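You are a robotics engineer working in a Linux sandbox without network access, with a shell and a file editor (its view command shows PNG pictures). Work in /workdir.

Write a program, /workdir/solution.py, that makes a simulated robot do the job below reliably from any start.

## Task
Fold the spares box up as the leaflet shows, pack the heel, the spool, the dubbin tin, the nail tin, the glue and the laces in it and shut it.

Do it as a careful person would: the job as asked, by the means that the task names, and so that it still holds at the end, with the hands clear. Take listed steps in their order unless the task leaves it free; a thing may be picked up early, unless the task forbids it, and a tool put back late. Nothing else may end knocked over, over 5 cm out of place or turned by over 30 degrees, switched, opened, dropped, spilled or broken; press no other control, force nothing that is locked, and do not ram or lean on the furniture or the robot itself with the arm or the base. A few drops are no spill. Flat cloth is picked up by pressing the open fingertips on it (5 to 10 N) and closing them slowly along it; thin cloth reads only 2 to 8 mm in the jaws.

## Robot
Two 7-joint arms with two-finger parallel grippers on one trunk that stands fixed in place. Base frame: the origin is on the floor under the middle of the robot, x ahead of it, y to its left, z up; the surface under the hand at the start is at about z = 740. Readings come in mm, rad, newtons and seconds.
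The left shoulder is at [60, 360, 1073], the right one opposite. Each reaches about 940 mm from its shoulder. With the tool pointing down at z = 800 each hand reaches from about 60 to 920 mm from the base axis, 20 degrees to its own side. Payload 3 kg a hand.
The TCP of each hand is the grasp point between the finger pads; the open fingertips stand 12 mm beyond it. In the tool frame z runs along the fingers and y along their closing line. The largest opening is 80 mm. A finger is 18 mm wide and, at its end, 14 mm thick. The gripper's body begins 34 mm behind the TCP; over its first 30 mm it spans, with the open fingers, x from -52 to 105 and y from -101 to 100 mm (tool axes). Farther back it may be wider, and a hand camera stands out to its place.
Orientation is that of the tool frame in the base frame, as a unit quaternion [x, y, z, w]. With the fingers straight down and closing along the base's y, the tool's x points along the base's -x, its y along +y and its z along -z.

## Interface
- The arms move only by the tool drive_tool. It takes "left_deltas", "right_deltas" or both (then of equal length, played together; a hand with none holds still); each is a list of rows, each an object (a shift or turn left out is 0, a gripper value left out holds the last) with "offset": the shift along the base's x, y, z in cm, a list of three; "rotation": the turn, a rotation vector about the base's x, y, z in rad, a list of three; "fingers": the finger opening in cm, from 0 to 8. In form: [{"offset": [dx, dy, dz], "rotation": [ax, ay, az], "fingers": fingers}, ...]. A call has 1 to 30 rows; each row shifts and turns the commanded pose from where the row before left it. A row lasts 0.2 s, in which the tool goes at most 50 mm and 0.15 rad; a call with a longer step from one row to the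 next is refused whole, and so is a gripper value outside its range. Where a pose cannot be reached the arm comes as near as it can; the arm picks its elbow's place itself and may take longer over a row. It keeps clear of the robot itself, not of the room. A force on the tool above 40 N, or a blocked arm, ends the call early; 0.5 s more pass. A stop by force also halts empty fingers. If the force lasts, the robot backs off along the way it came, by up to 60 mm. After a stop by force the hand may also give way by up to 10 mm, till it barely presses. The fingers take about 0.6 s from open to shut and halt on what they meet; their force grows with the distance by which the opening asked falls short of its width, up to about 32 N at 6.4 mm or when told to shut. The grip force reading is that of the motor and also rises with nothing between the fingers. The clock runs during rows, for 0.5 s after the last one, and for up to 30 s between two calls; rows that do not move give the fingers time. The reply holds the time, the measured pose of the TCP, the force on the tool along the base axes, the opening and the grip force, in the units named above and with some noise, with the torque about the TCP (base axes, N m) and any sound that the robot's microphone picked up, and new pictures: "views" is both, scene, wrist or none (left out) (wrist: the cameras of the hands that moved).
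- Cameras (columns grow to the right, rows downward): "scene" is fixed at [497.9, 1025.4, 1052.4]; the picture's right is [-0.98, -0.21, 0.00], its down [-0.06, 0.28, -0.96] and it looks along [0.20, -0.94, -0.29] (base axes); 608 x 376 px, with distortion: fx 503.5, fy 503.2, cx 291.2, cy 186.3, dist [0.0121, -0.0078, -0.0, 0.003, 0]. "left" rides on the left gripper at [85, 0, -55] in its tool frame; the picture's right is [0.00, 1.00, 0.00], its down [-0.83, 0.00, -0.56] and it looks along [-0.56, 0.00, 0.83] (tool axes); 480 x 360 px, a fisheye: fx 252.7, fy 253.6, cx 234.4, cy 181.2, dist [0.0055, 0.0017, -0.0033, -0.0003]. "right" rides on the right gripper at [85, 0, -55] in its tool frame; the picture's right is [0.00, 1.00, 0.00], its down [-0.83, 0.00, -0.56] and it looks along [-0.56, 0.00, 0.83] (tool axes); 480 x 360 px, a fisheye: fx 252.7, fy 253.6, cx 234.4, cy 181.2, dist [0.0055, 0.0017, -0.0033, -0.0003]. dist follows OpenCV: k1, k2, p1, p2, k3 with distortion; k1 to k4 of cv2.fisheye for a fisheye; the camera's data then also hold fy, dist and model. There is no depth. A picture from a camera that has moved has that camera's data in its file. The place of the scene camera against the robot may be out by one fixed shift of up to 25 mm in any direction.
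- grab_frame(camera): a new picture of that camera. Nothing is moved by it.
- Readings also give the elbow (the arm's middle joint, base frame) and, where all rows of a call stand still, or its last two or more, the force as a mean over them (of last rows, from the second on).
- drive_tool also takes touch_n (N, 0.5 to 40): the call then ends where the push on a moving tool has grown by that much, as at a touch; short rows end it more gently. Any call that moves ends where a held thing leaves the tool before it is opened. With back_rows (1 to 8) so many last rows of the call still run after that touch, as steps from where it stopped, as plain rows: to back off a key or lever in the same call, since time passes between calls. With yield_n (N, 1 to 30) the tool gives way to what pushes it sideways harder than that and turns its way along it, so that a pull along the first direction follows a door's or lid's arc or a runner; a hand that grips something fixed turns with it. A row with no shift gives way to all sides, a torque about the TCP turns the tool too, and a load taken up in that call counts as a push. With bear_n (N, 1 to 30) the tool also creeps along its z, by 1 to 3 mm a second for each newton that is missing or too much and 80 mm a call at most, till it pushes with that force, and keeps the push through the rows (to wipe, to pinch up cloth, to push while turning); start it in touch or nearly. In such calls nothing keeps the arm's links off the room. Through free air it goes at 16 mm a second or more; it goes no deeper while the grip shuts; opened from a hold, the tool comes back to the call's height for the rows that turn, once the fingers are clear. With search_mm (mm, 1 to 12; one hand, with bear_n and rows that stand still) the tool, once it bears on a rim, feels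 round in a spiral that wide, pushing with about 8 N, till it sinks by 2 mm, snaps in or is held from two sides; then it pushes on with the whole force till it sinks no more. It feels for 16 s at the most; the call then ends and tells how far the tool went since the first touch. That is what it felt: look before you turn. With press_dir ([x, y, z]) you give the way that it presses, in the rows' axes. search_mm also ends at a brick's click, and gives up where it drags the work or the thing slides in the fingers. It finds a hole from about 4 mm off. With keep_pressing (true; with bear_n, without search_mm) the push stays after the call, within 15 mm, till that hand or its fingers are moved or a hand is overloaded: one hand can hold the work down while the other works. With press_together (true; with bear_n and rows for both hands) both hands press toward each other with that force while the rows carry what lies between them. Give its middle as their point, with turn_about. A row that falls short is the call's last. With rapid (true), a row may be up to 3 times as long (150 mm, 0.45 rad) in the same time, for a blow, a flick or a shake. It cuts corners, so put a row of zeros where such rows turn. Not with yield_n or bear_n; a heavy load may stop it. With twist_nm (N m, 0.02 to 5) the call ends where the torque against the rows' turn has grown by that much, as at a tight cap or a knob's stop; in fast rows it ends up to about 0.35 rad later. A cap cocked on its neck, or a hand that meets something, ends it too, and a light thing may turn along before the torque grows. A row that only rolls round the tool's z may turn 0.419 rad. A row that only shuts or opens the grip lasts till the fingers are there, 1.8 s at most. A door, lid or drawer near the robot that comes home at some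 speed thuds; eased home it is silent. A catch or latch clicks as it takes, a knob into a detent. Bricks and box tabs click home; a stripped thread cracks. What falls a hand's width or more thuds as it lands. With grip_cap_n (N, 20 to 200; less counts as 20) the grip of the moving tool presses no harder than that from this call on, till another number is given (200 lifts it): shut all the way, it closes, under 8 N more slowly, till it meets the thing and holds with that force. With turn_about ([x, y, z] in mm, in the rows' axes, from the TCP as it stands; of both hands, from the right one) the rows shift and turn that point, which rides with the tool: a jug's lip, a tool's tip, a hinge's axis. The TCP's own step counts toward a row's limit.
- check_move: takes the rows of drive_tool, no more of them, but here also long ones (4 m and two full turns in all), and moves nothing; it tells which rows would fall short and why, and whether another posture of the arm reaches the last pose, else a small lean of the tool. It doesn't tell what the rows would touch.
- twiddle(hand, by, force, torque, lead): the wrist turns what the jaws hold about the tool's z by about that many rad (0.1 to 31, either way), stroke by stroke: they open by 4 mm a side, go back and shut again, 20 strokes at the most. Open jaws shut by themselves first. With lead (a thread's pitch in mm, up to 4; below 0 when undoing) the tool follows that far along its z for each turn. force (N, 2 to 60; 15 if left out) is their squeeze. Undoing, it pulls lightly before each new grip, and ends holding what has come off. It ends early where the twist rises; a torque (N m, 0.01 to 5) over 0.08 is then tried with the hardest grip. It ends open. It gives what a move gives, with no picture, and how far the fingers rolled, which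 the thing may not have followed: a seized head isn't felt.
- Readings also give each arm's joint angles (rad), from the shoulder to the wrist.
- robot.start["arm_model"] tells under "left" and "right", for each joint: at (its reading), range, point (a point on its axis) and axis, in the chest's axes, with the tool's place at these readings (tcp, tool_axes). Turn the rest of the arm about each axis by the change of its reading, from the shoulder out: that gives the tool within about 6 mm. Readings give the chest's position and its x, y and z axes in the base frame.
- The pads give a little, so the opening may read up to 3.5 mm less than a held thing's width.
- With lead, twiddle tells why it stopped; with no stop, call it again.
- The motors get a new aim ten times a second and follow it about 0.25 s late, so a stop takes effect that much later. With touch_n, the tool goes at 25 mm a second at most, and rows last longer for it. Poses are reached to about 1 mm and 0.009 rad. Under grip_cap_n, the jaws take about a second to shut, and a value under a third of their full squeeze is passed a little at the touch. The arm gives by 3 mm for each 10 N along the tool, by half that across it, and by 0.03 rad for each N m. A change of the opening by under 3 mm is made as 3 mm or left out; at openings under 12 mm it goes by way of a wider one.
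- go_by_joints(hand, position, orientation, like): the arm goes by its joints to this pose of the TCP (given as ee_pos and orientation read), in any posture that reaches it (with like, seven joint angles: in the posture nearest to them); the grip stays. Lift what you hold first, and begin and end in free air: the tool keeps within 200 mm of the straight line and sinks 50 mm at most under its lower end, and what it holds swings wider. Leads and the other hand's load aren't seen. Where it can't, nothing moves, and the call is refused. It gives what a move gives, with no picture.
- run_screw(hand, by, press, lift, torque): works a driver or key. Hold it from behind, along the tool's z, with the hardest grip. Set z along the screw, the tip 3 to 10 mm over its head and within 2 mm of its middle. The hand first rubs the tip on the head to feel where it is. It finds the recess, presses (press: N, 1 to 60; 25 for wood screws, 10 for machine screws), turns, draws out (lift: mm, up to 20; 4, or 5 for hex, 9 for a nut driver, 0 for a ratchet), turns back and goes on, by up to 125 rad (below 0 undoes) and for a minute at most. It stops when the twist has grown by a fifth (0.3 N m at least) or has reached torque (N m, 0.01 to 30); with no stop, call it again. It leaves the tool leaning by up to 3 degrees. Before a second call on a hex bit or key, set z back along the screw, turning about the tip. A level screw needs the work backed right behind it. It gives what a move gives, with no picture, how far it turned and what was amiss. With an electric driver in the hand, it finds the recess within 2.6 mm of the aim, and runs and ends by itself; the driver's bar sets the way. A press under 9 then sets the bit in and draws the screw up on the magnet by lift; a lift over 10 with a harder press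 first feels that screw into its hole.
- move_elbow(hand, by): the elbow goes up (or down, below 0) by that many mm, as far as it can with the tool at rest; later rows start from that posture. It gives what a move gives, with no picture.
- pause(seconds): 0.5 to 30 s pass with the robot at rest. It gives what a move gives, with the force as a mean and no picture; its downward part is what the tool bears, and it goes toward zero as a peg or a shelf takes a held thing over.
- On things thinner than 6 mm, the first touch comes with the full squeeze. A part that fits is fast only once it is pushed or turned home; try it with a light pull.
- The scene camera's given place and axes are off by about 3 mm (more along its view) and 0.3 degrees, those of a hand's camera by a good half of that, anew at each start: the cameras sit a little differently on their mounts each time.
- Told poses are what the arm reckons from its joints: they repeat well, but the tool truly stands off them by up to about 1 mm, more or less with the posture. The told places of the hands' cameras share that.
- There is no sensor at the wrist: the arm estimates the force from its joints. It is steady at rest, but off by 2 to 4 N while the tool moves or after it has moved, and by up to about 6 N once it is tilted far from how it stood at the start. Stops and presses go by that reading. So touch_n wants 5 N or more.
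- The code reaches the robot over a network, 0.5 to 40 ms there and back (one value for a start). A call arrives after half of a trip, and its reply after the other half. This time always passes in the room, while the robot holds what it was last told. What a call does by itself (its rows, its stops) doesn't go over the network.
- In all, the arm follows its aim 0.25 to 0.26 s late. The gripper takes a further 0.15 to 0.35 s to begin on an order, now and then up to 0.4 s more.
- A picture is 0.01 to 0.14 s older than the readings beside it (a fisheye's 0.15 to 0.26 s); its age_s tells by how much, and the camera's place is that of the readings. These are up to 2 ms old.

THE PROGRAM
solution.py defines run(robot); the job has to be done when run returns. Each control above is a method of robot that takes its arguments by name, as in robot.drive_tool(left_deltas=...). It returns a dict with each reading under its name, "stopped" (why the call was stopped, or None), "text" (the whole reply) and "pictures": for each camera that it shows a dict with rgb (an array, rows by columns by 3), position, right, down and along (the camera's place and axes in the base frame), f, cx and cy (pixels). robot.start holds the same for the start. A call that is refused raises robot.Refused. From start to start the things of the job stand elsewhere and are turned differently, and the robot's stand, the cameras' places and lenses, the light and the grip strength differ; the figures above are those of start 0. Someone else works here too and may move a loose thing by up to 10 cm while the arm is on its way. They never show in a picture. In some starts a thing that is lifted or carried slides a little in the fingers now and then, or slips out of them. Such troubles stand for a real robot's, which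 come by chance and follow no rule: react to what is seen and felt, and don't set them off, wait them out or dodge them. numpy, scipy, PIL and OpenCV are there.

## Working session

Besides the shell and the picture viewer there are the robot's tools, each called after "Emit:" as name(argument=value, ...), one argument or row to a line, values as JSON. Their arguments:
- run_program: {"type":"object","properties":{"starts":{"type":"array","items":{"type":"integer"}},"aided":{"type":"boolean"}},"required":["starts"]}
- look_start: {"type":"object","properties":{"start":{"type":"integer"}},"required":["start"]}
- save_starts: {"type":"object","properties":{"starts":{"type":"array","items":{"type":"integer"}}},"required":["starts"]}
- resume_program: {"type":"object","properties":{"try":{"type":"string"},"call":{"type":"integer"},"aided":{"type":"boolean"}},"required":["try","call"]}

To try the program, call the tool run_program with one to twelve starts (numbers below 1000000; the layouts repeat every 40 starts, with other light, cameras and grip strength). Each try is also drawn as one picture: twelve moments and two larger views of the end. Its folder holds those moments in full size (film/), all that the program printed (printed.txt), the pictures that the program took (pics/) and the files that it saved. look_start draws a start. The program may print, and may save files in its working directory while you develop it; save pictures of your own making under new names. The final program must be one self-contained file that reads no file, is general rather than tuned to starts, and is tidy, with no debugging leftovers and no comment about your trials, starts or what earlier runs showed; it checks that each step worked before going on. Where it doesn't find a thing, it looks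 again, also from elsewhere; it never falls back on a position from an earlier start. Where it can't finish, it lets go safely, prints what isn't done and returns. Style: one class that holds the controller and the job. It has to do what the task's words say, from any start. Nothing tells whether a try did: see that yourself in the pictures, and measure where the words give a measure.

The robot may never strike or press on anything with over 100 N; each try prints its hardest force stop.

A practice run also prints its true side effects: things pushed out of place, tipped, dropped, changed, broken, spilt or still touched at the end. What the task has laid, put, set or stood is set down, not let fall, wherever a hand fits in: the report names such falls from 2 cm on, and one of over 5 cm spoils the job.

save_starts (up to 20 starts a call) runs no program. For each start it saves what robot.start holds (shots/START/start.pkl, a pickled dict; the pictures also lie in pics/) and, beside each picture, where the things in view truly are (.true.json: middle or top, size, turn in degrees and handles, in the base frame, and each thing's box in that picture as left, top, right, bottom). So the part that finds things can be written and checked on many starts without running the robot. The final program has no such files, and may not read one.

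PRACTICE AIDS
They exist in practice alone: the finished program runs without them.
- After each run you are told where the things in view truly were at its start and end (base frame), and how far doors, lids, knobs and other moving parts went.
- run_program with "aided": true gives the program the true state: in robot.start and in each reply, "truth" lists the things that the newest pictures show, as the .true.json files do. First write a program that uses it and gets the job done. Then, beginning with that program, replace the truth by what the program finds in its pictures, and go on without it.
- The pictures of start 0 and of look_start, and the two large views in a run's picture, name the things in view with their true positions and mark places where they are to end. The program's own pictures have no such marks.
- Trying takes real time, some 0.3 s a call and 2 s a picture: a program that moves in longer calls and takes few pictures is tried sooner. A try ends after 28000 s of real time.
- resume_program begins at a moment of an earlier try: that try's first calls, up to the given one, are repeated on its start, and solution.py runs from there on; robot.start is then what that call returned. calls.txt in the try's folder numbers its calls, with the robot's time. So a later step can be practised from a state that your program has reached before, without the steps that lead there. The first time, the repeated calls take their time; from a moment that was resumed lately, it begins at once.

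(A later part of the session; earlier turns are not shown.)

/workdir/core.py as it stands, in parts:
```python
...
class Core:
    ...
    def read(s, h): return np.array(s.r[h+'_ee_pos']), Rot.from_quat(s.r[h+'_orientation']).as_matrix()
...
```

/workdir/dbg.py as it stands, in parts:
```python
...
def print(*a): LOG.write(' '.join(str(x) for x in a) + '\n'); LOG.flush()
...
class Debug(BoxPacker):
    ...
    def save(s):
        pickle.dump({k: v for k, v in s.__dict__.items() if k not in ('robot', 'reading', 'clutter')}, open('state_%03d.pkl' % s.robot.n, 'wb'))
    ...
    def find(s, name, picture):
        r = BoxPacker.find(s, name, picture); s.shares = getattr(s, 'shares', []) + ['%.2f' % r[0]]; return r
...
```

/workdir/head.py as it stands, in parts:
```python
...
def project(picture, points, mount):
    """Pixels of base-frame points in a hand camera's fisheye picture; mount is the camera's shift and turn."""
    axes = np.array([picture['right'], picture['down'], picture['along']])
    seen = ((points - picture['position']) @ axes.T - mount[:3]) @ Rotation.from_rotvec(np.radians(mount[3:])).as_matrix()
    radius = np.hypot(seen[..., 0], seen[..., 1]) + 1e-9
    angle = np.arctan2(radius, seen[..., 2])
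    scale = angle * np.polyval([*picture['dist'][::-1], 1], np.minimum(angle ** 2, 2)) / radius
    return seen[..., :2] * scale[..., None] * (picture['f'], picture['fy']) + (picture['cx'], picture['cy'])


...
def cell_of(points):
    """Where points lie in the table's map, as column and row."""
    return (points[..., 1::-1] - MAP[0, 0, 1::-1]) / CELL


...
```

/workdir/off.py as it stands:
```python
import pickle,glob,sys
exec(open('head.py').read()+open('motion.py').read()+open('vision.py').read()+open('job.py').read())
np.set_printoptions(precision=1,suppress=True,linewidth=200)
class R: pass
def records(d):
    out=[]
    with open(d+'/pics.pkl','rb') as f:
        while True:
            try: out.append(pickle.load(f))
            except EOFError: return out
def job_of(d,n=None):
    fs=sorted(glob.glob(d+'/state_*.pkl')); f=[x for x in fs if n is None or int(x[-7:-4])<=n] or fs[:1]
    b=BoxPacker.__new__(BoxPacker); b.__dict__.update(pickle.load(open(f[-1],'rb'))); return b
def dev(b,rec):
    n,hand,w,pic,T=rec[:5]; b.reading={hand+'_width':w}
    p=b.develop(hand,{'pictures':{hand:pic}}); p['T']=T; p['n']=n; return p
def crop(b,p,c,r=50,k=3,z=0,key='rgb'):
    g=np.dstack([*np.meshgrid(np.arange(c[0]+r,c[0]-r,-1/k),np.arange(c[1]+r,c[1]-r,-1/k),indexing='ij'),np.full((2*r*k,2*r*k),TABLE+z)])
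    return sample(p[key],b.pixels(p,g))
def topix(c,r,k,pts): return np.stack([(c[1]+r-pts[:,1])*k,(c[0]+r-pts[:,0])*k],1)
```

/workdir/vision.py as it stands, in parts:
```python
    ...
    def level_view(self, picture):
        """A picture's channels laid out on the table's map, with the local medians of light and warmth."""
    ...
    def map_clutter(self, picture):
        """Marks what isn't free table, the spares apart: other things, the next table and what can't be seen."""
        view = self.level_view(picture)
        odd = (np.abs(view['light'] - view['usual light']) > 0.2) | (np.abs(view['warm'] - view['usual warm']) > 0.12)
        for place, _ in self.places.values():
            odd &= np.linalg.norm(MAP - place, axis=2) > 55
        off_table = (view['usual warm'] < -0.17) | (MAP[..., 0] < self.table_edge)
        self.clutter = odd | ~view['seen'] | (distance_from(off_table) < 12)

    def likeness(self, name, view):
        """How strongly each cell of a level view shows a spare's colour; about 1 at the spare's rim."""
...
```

View /tmp/a.png

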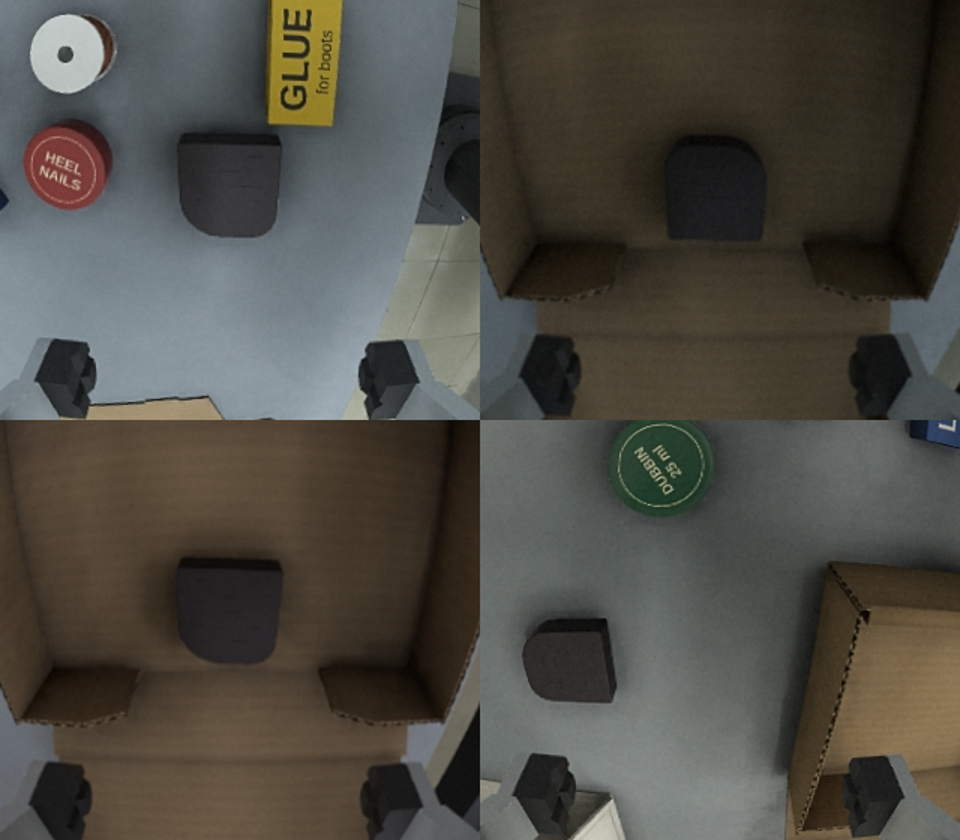

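```bash
cd /workdir && cat > t12.py <<'E'
# close-up spare fits on logged pictures: t12.py name [draw]
exec(open('off.py').read())
from PIL import Image
name=sys.argv[1]; tiles=[]; rows=[]
for d in sorted(glob.glob('runs/05[67]*')+glob.glob('runs/06*')):
    try: recs=records(d)
    except Exception: continue
    k=0
    for r in recs:
        t=r[4].get(name)
        if r[1]!='right' or r[5]!='sight' or not t or t['n']!=r[0]: continue
        c=np.array(t['centre']); cam=np.array(r[3]['position'])
        if np.linalg.norm(c[:2]-cam[:2]-(0,85))>(110 if c[0]>780 else 40) or cam[2]>1000: continue
        k+=1
        if k>3: break
        b=job_of(d,r[0]); p=dev(b,r); share,place,yaw=b.find(name,p)
        e=place[:2]-c[:2] if place is not None else np.array([99,99.]); ey=(yaw-t['yaw']+180)%360-180
        rows.append((share,*e,ey)); bad=share>0.12 or np.abs(e).max()>3
        if bad:
            print(d[5:],r[0],'%.2f'%share,e,'%.0f'%ey,c)
            v=b.level_view(p); i,j=np.round(cell_of(c)).astype(int)[::-1]; sl=np.s_[i-25:i+25,j-25:j+25]
            g=lambda a,s,o=128:np.clip(a[sl][::-1,::-1]*s+o,0,255).astype(np.uint8)
            tiles.append(np.vstack([g(v['light']-v['usual light'],128,170),g(v['warm'],300),g(v['tint'],900),g(b.likeness(name,v),100,0)]))
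rows=np.array(rows); print(len(rows),'share med/max',np.median(rows[:,0]).round(2),rows[:,0].max().round(2),'err med',np.median(rows[:,1:3],0),'max',np.abs(rows[:,1:3]).max(0),'yaw>20',(np.abs(rows[:,3])>20).sum())
if tiles: Image.fromarray(np.hstack(tiles[:12])).resize((100*len(tiles[:12]),400),0).save('/tmp/a.png')
E
python3 t12.py heel
```

```text
Traceback (most recent call last):
  File "/workdir/t12.py", line 24, in <module>
    rows=np.array(rows); print(len(rows),'share med/max',np.median(rows[:,0]).round(2),rows[:,0].max().round(2),'err med',np.median(rows[:,1:3],0),'max',np.abs(rows[:,1:3]).max(0),'yaw>20',(np.abs(rows[:,3])>20).sum())
                                                                   ~~~~^^^^^
IndexError: too many indices for array: array is 1-dimensional, but 2 were indexed
```

View /tmp/a.png

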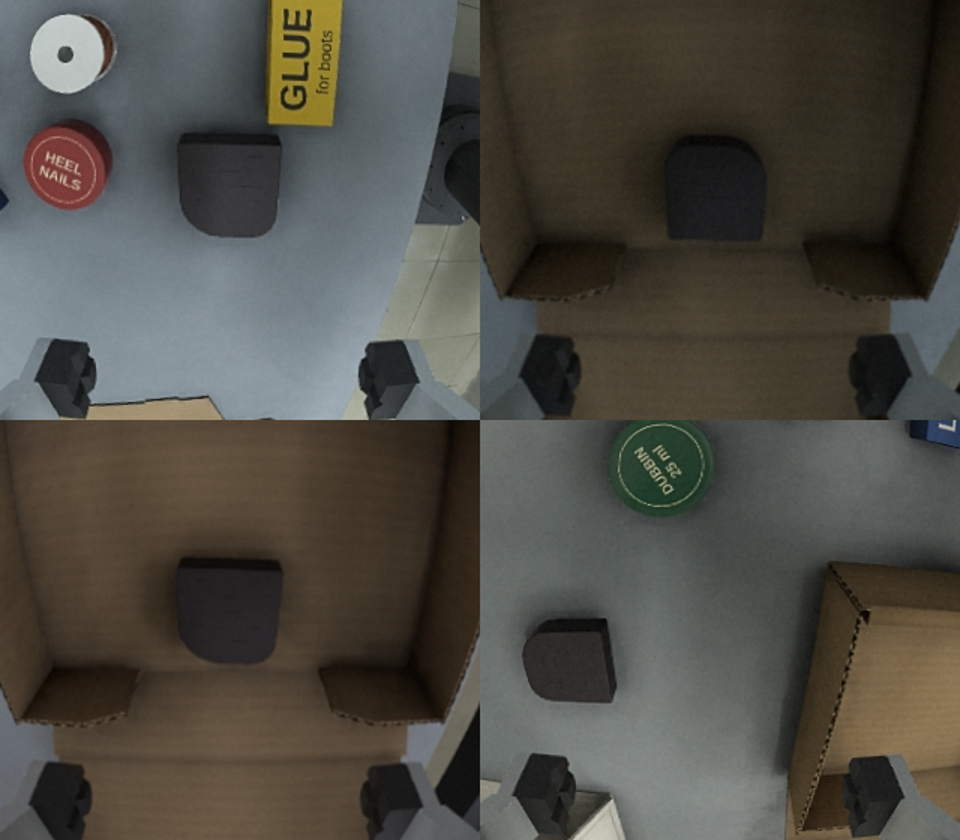

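```bash
cd /workdir && python3 - <<'E'
exec(open('off.py').read())
for r in records('runs/061_start34')[6:10]: print(r[0],r[1],r[5],r[4]['heel']['n'],r[4]['heel']['centre'],np.array(r[3]['position']))
E
```

```text
8 right pick 8 [468.0, -144.0, 748.0] [ 465.9 -233.   925.3]
19 right move_aside 19 [468.0, -244.0, 748.0] [ 466.5 -332.3  924.4]
21 right pick 21 [468.0, -244.0, 748.0] [ 570.4 -168.2  924.6]
33 right pick 33 [468.0, -244.0, 748.0] [ 570.6 -167.7  924.7]
```

```bash
cd /workdir && sed -i "s/ or r\[5\]!='sight'//" t12.py && python3 t12.py heel
```

```text
Traceback (most recent call last):
  File "/workdir/t12.py", line 16, in <module>
    b=job_of(d,r[0]); p=dev(b,r); share,place,yaw=b.find(name,p)
                                                  ~~~~~~^^^^^^^^
  File "<string>", line 701, in find
TypeError: '>' not supported between instances of 'float' and 'NoneType'
```

View /tmp/a.png

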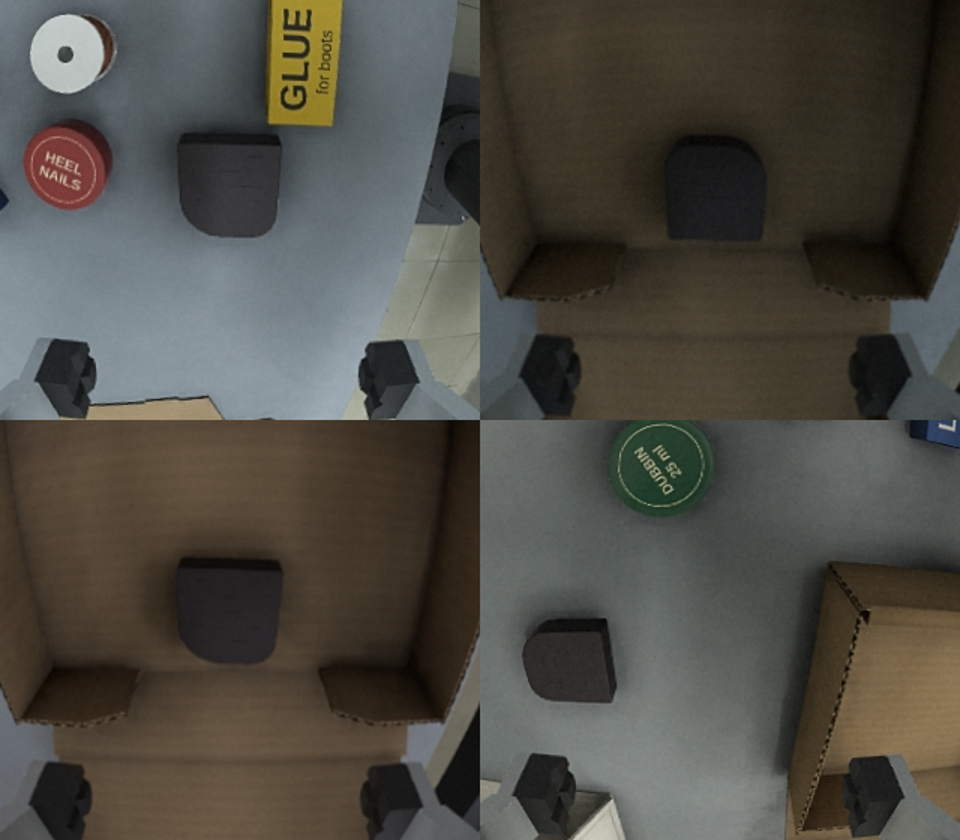

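```bash
cd /workdir && sed -i "s/b=job_of(d,r\[0\]); p=dev/b=job_of(d); p=dev/" t12.py && sed -i 's/        k+=1/        if job_of(d).table_edge is None: continue\n        k+=1/' t12.py && python3 t12.py heel
```

```text
056_start30 47 0.07 [ 0.3 -3.8] 3 [ 706. -129.  748.]
057_start35 47 0.06 [ 0.6 -4.3] 4 [659. -79. 748.]
057_start35 58 0.08 [ 0.6 -3.6] 1 [ 546. -274.  748.]
060_start1 60 0.15 [ 2.8 -0.3] 5 [563.  18. 751.]
060_start1 71 0.05 [ 0.6 -3.1] 4 [ 609. -242.  748.]
060_start35 34 0.06 [ 0.5 -4.2] 4 [659. -79. 748.]
061_start0 29 0.05 [ 0.2 -4.3] 0 [839. -29. 748.]
061_start0 297 0.05 [-0.1 -5.2] -89 [839. -29. 748.]
061_start0 307 0.05 [-0.6 -3.4] 0 [841. -35. 748.]
061_start1 60 0.14 [ 1.5 -0.8] 1 [563.  18. 751.]
061_start1 71 0.29 [ 1.  -2.8] 2 [ 612. -227.  748.]
061_start1 75 0.28 [ 1.  -2.3] 2 [ 612. -227.  748.]
061_start22 347 0.22 [ 5.9 -1.8] -13 [414.  41. 751.]
061_start22 354 0.16 [ 4.1 -1.1] -9 [414.  41. 751.]
061_start34 19 0.05 [ 0.8 -3.2] 1 [ 468. -244.  748.]
061_start35 47 0.06 [ 1.1 -3.5] 1 [659. -79. 748.]
34 share med/max 0.06 0.29 err med [ 0.7 -2.4] max [5.9 5.2] yaw>20 2
```

View /tmp/a.png

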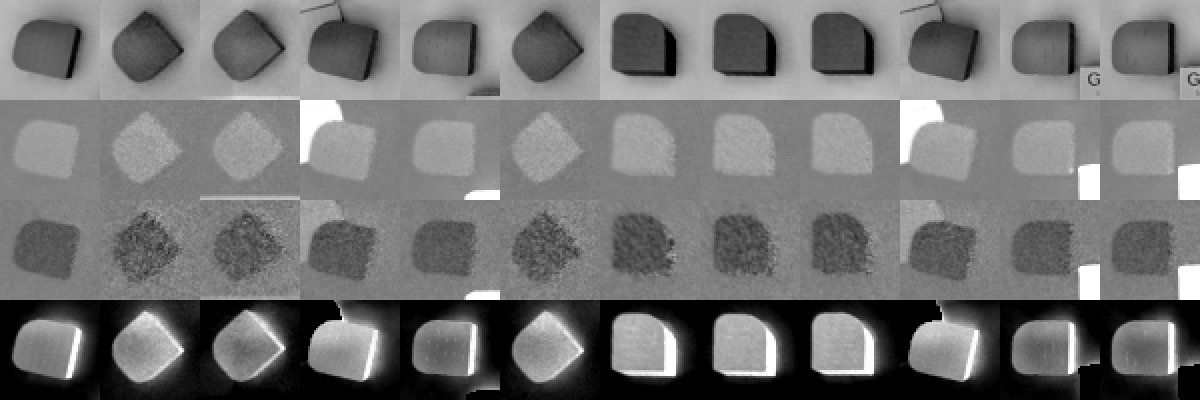

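```bash
cd /workdir && wc -l head.py motion.py vision.py job.py dbg.py && cat head.py motion.py
```

```text
  266 head.py
  178 motion.py
  287 vision.py
  474 job.py
   82 dbg.py
 1287 total
"""Folds the spares box up from its flat blank, packs the six spares and shuts the lid.

Lengths are in mm, angles in degrees. Most poses are given in the box's frame: its origin lies on the
table under the middle of the bottom, u runs away from the robot, v toward the lid and z up.
"""
from contextlib import suppress

import cv2
import numpy as np
from scipy.spatial.transform import Rotation

LEFT, RIGHT = 'left', 'right'
SIDE = {LEFT: 1, RIGHT: -1}
U, V, Z = np.eye(3)
TABLE = 740.0
CARD = 3.0
TIP = 12 * Z
FINGER = 8.5
SHOULDER = {hand: np.array([60.0, 360.0 * side, 1073.0]) for hand, side in SIDE.items()}
UNDER_SHOULDER = SHOULDER[RIGHT] * (1, 1, 0) + TABLE * Z
REACH = 785.0
WRIST, WRIST_OFFSET, WRIST_RANGE = 210.0, 88.0, (207.0, 714.0)
HAND_HULL = np.array([(x, y, z) for x in (-20, 20) for y in (-101, -50, 50, 101) for z in (-34, -115)]
                     + [(95, 0, -48), (110, 0, -77), (-52, 0, -45), (50, 0, -140), (-50, 0, -140), (0, 90, -140), (0, -50, -140)])


def vec(*parts):
    return np.array(parts, float)


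def sin(angle):
    return np.sin(np.radians(angle))


def cos(angle):
    return np.cos(np.radians(angle))


def turn(axis, angle):
    return Rotation.from_rotvec(axis / np.linalg.norm(axis) * np.radians(angle)).as_matrix()


def both_halves(half):
    return half + [(-u, v) for u, v in reversed(half)]


def blank_panels():
    """The blank as it lies flat: for each panel its parent, a point of its crease, the way it points, its outline."""
    tabs = [(105.5, -197.3), (78, -197.3), (75, -200.3), (45, -200.3), (42, -197.3)]
    panels = {
        'bottom': (None, (0, 0), None, both_halves([(111.5, 86.5), (111.5, -86.5)])),
        'front wall': ('bottom', (0, -86.5), -V, both_halves([(111, -86.5), (111, -139.5)])),
        'wall top': ('front wall', (0, -139.5), -V, both_halves([(109, -139.5), (109, -146.5)])),
        'inner wall': ('wall top', (0, -146.5), -V, both_halves([(108, -146.5)] + tabs)),
        'back wall': ('bottom', (0, 86.5), V, both_halves([(111, 86.5), (111, 139.5)])),
        'lid': ('back wall', (0, 139.5), V, both_halves([(107, 139.5), (107, 303)])),
        'flap': ('lid', (0, 303), V, both_halves([(101.5, 303), (90.5, 347.6)])),
    }
    wing = [(107, 145), (121, 151), (133, 163), (144, 178), (151.5, 197), (151.5, 279.5), (107, 296)]
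    ear = [(114.5, 83.3), (162.2, 83.3), (162.2, 123), (152.5, 143), (114.5, 143)]
    side = [(111.5, -84), (164.2, -84), (164.2, 84), (111.5, 84)]
    for name, su in (('near', -1), ('far', 1)):
        panels[f'{name} wing'] = ('lid', (su * 107, 0), su * U, [(su * u, v) for u, v in wing])
        panels[f'{name} side'] = ('bottom', (su * 111.5, 0), su * U, [(su * u, v) for u, v in side])
        for end, sv in (('front', -1), ('back', 1)):
            panels[f'{name} {end} ear'] = (f'{name} side', (0, sv * 83.3), sv * V, [(su * u, sv * v) for u, v in ear])
    return panels


def rim(outline, spacing=9.0):
    """Points along an outline, its corners among them, and the outward normal at each (zero at a corner)."""
    corners = np.array(outline, float)
    following = np.roll(corners, -1, axis=0)
    winding = np.sign(np.sum(corners[:, 0] * following[:, 1] - corners[:, 1] * following[:, 0]))
    points, normals = [], []
    for a, b in zip(corners, following):
        length = np.linalg.norm(b - a)
        count = int(np.ceil(length / spacing))
        for i in range(count):
            points.append([*(a + (b - a) * i / count), 0])
            normals.append(np.cross([*(b - a), 0], Z) * winding / length * (i > 0))
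    return np.array(points), np.array(normals)


PANELS = blank_panels()
RIMS = {name: rim(panel[3]) for name, panel in PANELS.items()}
RIM_ENDS = np.cumsum([len(points) for points, _ in RIMS.values()])[:-1]


def folded(shape):
    """The rims of the folded blank in the base frame: the under face, the upper face and the outward normals."""
    placing, under, upper, normals = {}, [], [], []
    for name, (parent, crease, out, _) in PANELS.items():
        if parent is None:
            axes, origin = turn(Z, shape['yaw']), vec(shape['x'], shape['y'], TABLE)
        else:
            axes, origin = placing[parent]
            hinge, bend = vec(*crease, CARD / 2), turn(vec(out[1], -out[0], 0), shape[name])
            axes, origin = axes @ bend, origin + axes @ (hinge - bend @ hinge)
        placing[name] = axes, origin
        under.append(origin + RIMS[name][0] @ axes.T)
        upper.append(under[-1] + CARD * axes[:, 2])
        normals.append(RIMS[name][1] @ axes.T)
    return np.vstack(under), np.vstack(upper), np.vstack(normals)


def project(picture, points, mount):
    """Pixels of base-frame points in a hand camera's fisheye picture; mount is the camera's shift and turn."""
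    axes = np.array([picture['right'], picture['down'], picture['along']])
    seen = ((points - picture['position']) @ axes.T - mount[:3]) @ Rotation.from_rotvec(np.radians(mount[3:])).as_matrix()
    radius = np.hypot(seen[..., 0], seen[..., 1]) + 1e-9
    angle = np.arctan2(radius, seen[..., 2])
    scale = angle * np.polyval([*picture['dist'][::-1], 1], np.minimum(angle ** 2, 2)) / radius
    return seen[..., :2] * scale[..., None] * (picture['f'], picture['fy']) + (picture['cx'], picture['cy'])


def fill(size, polygons):
    mask = np.zeros(size, np.uint8)
    for polygon in polygons:
        cv2.fillPoly(mask, [np.round(polygon * 8).astype(np.int32)], 1, shift=3)
    return mask > 0


def distance_from(mask):
    """For each cell of the table's map, how far the nearest cell of a mask is."""
    return cv2.distanceTransform((~mask).astype(np.uint8), cv2.DIST_L2, 5) * CELL


def cell_of(points):
    """Where points lie in the table's map, as column and row."""
    return (points[..., 1::-1] - MAP[0, 0, 1::-1]) / CELL


def sample(image, pixels):
    pixels = pixels.astype(np.float32)
    return cv2.remap(image.astype(np.float32), pixels[..., 0], pixels[..., 1], cv2.INTER_LINEAR)


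def descend(cost, start, steps, halvings):
    """Pattern search over the entries of start that steps names; gives the least cost and where it is."""
    best, least = dict(start), cost(start)
    for level in range(halvings + 1):
        improved = True
        while improved:
            improved = False
            for key, step in steps.items():
                for sign in (1, -1):
                    while True:
                        trial = {**best, key: best[key] + sign * step / 2 ** level}
                        value = cost(trial)
                        if value >= least:
                            break
                        best, least, improved = trial, value, True
    return least, best


CREASES = [name for name in PANELS if name != 'bottom']
TRAY = {'front wall': 90, 'wall top': 80, 'inner wall': 99, 'near side': 89, 'far side': 89,
        'near front ear': 90, 'far front ear': 90, 'near back ear': 93, 'far back ear': 93}
SPRUNG = {'front wall': 47, 'wall top': 45, 'inner wall': 54, 'near side': 58, 'far side': 58}
CELL = 2.0
MAP = np.dstack([*np.meshgrid(np.arange(240, 1100, CELL), np.arange(-600, 760, CELL), indexing='ij'), np.full((430, 680), TABLE)])


def round_outline(diameter):
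    return [(diameter / 2 * cos(angle), diameter / 2 * sin(angle)) for angle in range(0, 360, 20)]


# For each spare: its outline, the heights between which its colour shows, and its place and the hand's yaw in the box.
CARTON = [(30, 15), (-30, 15), (-30, -15), (30, -15)]
HEEL = [(26.5, 25), (-7, 25), (-17, 21.5), (-24, 14), (-26.5, 5), (-26.5, -5), (-24, -14), (-17, -21.5), (-7, -25), (26.5, -25)]
SPARES = {
    'heel': (HEEL, (0, 16), (0, 42), 90),
    'glue': (CARTON, (0, 18), (-62, 40), 90),
    'laces': (CARTON, (0, 18), (62, 40), 90),
    'dubbin tin': (round_outline(47), (0, 17), (-50, -33), 90),
    'nail tin': (round_outline(47), (0, 17), (50, -33), 90),
    'spool': (round_outline(36), (22, 22), (0, -22), 0),
}


def footprint(name, place, yaw):
    return place + rim(SPARES[name][0])[0] @ turn(Z, yaw).T


def finger_prints(place, heading, width):
    """The outlines of the two fingertips that stand open around a spare."""
    return [place + rim([(x, sign * (width / 2 + y)) for x, y in ((-9, 8), (9, 8), (9, 21), (-9, 21))])[0] @ turn(Z, heading).T for sign in (1, -1)]


def posture(yaw, lean=0, toward=U):
    """Fingers down. At yaw 0 the jaws close along v and the camera faces the robot; the hand's top leans toward."""
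    return turn(np.cross(Z, toward), lean) @ turn(Z, yaw) @ np.diag([-1.0, 1.0, -1.0])


def within_reach(hand, place, axes):
    """The tool's axes at a base-frame place, leant as little as it takes for the arm to get there."""
    for lean in sorted(range(-20, 21), key=abs):
        leant = turn(np.cross(Z, place - SHOULDER[hand]), lean) @ axes
        x, y, z = (place - SHOULDER[hand]) @ leant
        if WRIST_RANGE[0] < np.hypot(z - WRIST, np.hypot(x, y) - WRIST_OFFSET) < WRIST_RANGE[1]:
            return leant
    return axes


def at(point, axes, part=TIP):
    """The tool's pose that puts a part of the hand at a point."""
    return point - axes @ part, axes


def arc(crease, out, angle, radius, under=0.0):
    """A point of a panel that pointed along out and is folded up by angle, so far under its middle plane."""
    return crease + (out * cos(angle) + Z * sin(angle)) * radius + (out * sin(angle) - Z * cos(angle)) * under


def pad(point, out, opening):
    """The pose with the outer pad's lower edge at a point, tilted just enough for that edge to bite."""
    return at(point, posture(0, 4.2, out), TIP + posture(0).T @ out * opening / 2)


def flank(point, out, yaw, lean):
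    """The pose with the inner flank of the shut fingertips at a point, the hand leaning out."""
    return at(point, posture(yaw, lean, out), TIP - posture(yaw).T @ out * FINGER)


def wedge(crease, out, length, yaw, angle, lean, reach):
    """The pose in which the fingers' flank carries a panel at an angle, their tips reaching so far past its edge."""
    if angle + lean >= 90:
        return flank(arc(crease, out, angle, length - reach, CARD / 2), out, yaw, lean)
    return flank(arc(crease, out, angle, length, CARD / 2) - (out * sin(lean) + Z * cos(lean)) * reach, out, yaw, lean)


def shifted(pose, shift):
    return pose[0] + shift, pose[1]


EAR, WALL, LID, TUCK = 59.7, 53.0, 163.5, 44.5
BACK_CREASE = vec(0, 86.5, 1.5)
LID_CREASE = BACK_CREASE + WALL * Z


def under_lid(back, lid, lean, reach):
    """The left hand's pose that carries the lid's end while the back wall and the lid are folded by these angles."""
    return wedge(arc(BACK_CREASE, V, back, WALL), V, LID, -90, back + lid, lean, reach)


def on_lid(gape, radius, yaw, lean, opening=0):
    """The left hand's pose and opening with a fingertip on the lid, which gapes by that angle."""
    axes = posture(yaw, lean, V)
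    across = (-opening / 2 - 11, -opening / 2) if yaw == 0 else (-11, 11)
    corners = [axes @ vec(x, y, TIP[2]) for x in (-FINGER, FINGER) for y in across]
    lowest = min(corners, key=lambda corner: corner @ (V * sin(gape) + Z * cos(gape)))
    return (arc(LID_CREASE, V, 180 - gape, radius, CARD / 2) - lowest) * (0, 1, 1), axes, opening


def astride(gape, play=1.0):
    """As on_lid, with the other finger behind the back wall, so that the box can't be pushed away."""
    poses = [on_lid(gape, 60, 0, np.interp(gape, (0, 28), (28, 42)), opening) for opening in np.arange(30, 80.1, 0.5)]
    return min(poses, key=lambda pose: abs((pose[0] + pose[1] @ (TIP + V * pose[2] / 2))[1] - 88 - play))


def on_flap(gape, angle, radius=30):
    """The right hand's pose with its fingertips on the flap's outside."""
    return flank(arc(arc(LID_CREASE, V, 180 - gape, LID), V, 180 - gape + angle, radius, CARD / 2), -V, 90, 25)


class BoxPacker:
    def __init__(self, robot):
        self.robot = robot
        self.reading = robot.start
        self.origin, self.axes = TABLE * Z, np.eye(3)
        self.aim = {hand: self.measured(hand) for hand in SIDE}
        self.pressing = set()
        self.pinches = {}
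        self.clicked = False
        self.grey = {}
        self.mount = {hand: np.zeros(6) for hand in SIDE}
        self.shape = None
        self.settled = set()
        self.places = {}
        self.holding = None
        self.table_edge = self.leaflet = self.clutter = None

    # Moving

    def measured(self, hand):
        return np.array(self.reading[f'{hand}_ee_pos']), Rotation.from_quat(self.reading[f'{hand}_orientation']).as_matrix()

    def to_base(self, pose):
        return self.origin + self.axes @ pose[0], self.axes @ pose[1]

    def to_box(self, pose):
        return self.axes.T @ (pose[0] - self.origin), self.axes.T @ pose[1]

    def pose(self, hand):
        return self.to_box(self.aim[hand])

    def force(self, hand):
        return self.axes.T @ self.reading[f'{hand}_ft_force']

    def opening(self, hand):
        return self.reading[f'{hand}_width']

    def missed(self, hand):
        """By how much the hand is off its aim, beyond what the arm gives under its load."""
        (place, axes), (aimed, aimed_axes) = self.measured(hand), self.aim[hand]
        off = np.linalg.norm(place - aimed) + 80 * Rotation.from_matrix(axes @ aimed_axes.T).magnitude()
        return off - 0.7 * np.linalg.norm(self.force(hand))

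    def cut_up(self, stations, pace, swing):
        """Cuts the way through stations into rows. Either gives each hand a base-frame place, axes and an opening or None."""
        rows, last = [], dict(self.aim)
        for station in stations:
            legs = {hand: (place - last[hand][0], Rotation.from_matrix(within_reach(hand, place, axes) @ last[hand][1].T).as_rotvec(), jaws)
                    for hand, (place, axes, jaws) in station.items()}
            count = max(1, *(int(np.ceil(max(np.linalg.norm(shift) / pace, np.linalg.norm(spin) / swing)))
                             for shift, spin, _ in legs.values()))
            rows += [{hand: (last[hand][0] + shift * share, Rotation.from_rotvec(spin * share).as_matrix() @ last[hand][1], jaws)
                      for hand, (shift, spin, jaws) in legs.items()} for share in np.arange(1, count + 1) / count]
            last = rows[-1]
        return rows

    def drive(self, ways, pace=45.0, swing=0.14, jaws=None, rest=0, **options):
        """Takes each hand through its poses, at pace mm and swing rad a row. Tells whether a touch ended the move."""
        stations = [{hand: (*self.to_base(pose), (*pose, jaws)[2]) for hand, pose in zip(ways, poses)} for poses in zip(*ways.values())]
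        rows = self.cut_up(stations, pace, swing)
        rows += rows[-1:] * rest
        while rows:
            deltas = {f'{hand}_deltas': [] for hand in ways}
            for row in rows[:30]:
                for hand, (place, axes, opening) in row.items():
                    delta = {'offset': list((place - self.aim[hand][0]) / 10),
                             'rotation': list(Rotation.from_matrix(axes @ self.aim[hand][1].T).as_rotvec())}
                    if opening is not None:
                        delta['fingers'] = opening / 10
                    deltas[f'{hand}_deltas'].append(delta)
                    self.aim[hand] = place, axes
            self.reading = self.robot.drive_tool(**deltas, **options)
            self.clicked |= 'click' in (self.reading.get('heard') or '')
            stop = self.reading['stopped']
            missed = {hand: self.missed(hand) for hand in set(ways) - self.pressing}
            self.aim.update({hand: self.measured(hand) for hand in ways if stop or 'bear_n' in options or missed.get(hand, 0) > 4})
            if not stop:
                if max(missed.values(), default=0) > 14 and 'bear_n' not in options:
                    raise RuntimeError(f'the {max(missed, key=missed.get)} hand fell short of its pose')
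                rows = rows[30:]
            elif 'touch_n' in options and 'the force on the tool' in stop:
                return True
            elif 'left the tool' in stop and not self.holding and not set(self.pinches) & set(ways):
                rows = self.cut_up(rows[int(stop.split('row ')[1].split()[0]):], pace, swing)
            else:
                raise RuntimeError(stop)
        return False

    def move(self, hand, *poses, **options):
        return self.drive({hand: poses}, **options)

    def shift(self, hand, shift, **options):
        return self.move(hand, shifted(self.pose(hand), shift), **options)

    def stay(self, hand, rows, **options):
        self.shift(hand, 0, rest=rows, **options)

    def travel(self, goals, height=130.0, **options):
        """Takes hands up, across and down to their goals. A lone hand crosses in its own lane, clear of the other."""
        for hand in self.pressing & set(goals):
            self.release(hand)
        ways = {}
        for hand, (place, axes) in goals.items():
            start, start_axes = self.pose(hand)
            top, side = max(height, place[2]), SIDE[hand]
            yaws = [(np.degrees(np.arctan2(-each[1, 0], -each[0, 0])) + 180 + 45 * side) % 360 - 180 - 45 * side
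                    for each in (start_axes, axes)]
            if abs(yaws[1] - yaws[0]) > 120:
                halfway = posture(np.mean(yaws))
            else:
                halfway = Rotation.from_matrix([start_axes, axes]).mean().as_matrix()
            begin, end = vec(*start[:2], max(top, start[2])), vec(*place[:2], top)
            corners = [begin.copy(), end.copy()]
            if len(goals) == 1 and np.linalg.norm((place - start)[:2]) > 70 and abs(place[0] - start[0]) > 40:
                lane = side * self.pose(LEFT if hand == RIGHT else RIGHT)[0][1] + 260
                for corner in corners:
                    corner[1] = side * max(lane, side * corner[1])
            way = [(begin, start_axes, None), (corners[0], start_axes), (sum(corners) / 2, halfway), (corners[1], axes), (end, axes), (place, axes)]
            ways[hand] = way
        moving = [i for i in range(6) if i in (2, 3, 5) or any(
            np.linalg.norm(way[i][0] - (way[i - 1] if i else self.pose(hand))[0]) > 1 for hand, way in ways.items())]
        self.drive({hand: [way[i] for i in moving] for hand, way in ways.items()}, **options)

    def press(self, hand, newtons):
        """Bears straight down and keeps the push up while the other hand works."""
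        self.stay(hand, 3, bear_n=newtons, keep_pressing=True, press_dir=[0, 0, -1])
        self.pressing.add(hand)

    def release(self, hand, way=30 * Z):
        self.shift(hand, way, rest=1)
        self.aim[hand] = self.measured(hand)
        self.pressing.discard(hand)

    def pinch(self, hand, pose):
        """Grips an upright panel from above, and notes where so that it can be put back."""
        self.travel({hand: pose}, jaws=34)
        self.stay(hand, 3, jaws=0, grip_cap_n=200)
        self.pinches[hand] = pose
        if self.opening(hand) < 1.5:
            raise RuntimeError('the card is not between the fingers')

    def let_go(self, hand):
        self.stay(hand, 3, jaws=34)
        del self.pinches[hand]
        self.shift(hand, 85 * Z)

    def untwist(self, hand):
        """Brings an elbow that has crept round back over its arm, the hand staying where it is."""
        angles = self.reading[f'{hand}_joint angles']
        if abs(angles[2]) > 0.45:
            like = [angles[0] + angles[2], 0, 0, angles[3], 0, angles[5], angles[6]]
            with suppress(self.robot.Refused):
                self.reading = self.robot.go_by_joints(hand=hand, position=self.reading[f'{hand}_ee_pos'],
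                                                       orientation=self.reading[f'{hand}_orientation'], like=like)
                self.aim[hand] = self.measured(hand)

    def withdraw(self):
        """Sets down what is held, and draws both hands out from under any panel and up."""
        if self.holding:
            self.holding = None
            with suppress(RuntimeError):
                self.shift(RIGHT, -Z * max(self.pose(RIGHT)[0][2] - 16, 0), pace=5, touch_n=6)
        for hand in sorted(SIDE, key=lambda each: each in self.pressing or each in self.pinches):
            if hand in self.pinches:
                with suppress(RuntimeError):
                    self.move(hand, self.pinches[hand], pace=6, swing=0.03)
                with suppress(RuntimeError):
                    self.let_go(hand)
            if self.pose(hand)[0][2] < 125:
                with suppress(RuntimeError):
                    if hand in self.pressing:
                        self.release(hand)
                    self.stay(hand, 3, jaws=min(self.opening(hand) + 10, 80))
                    self.shift(hand, -self.pose(hand)[1][:, 2] * 60, pace=12)
                with suppress(RuntimeError):
                    self.shift(hand, V * SIDE[hand] * 40 + Z * max(150 - self.pose(hand)[0][2], 0))
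        self.pressing.clear()
```

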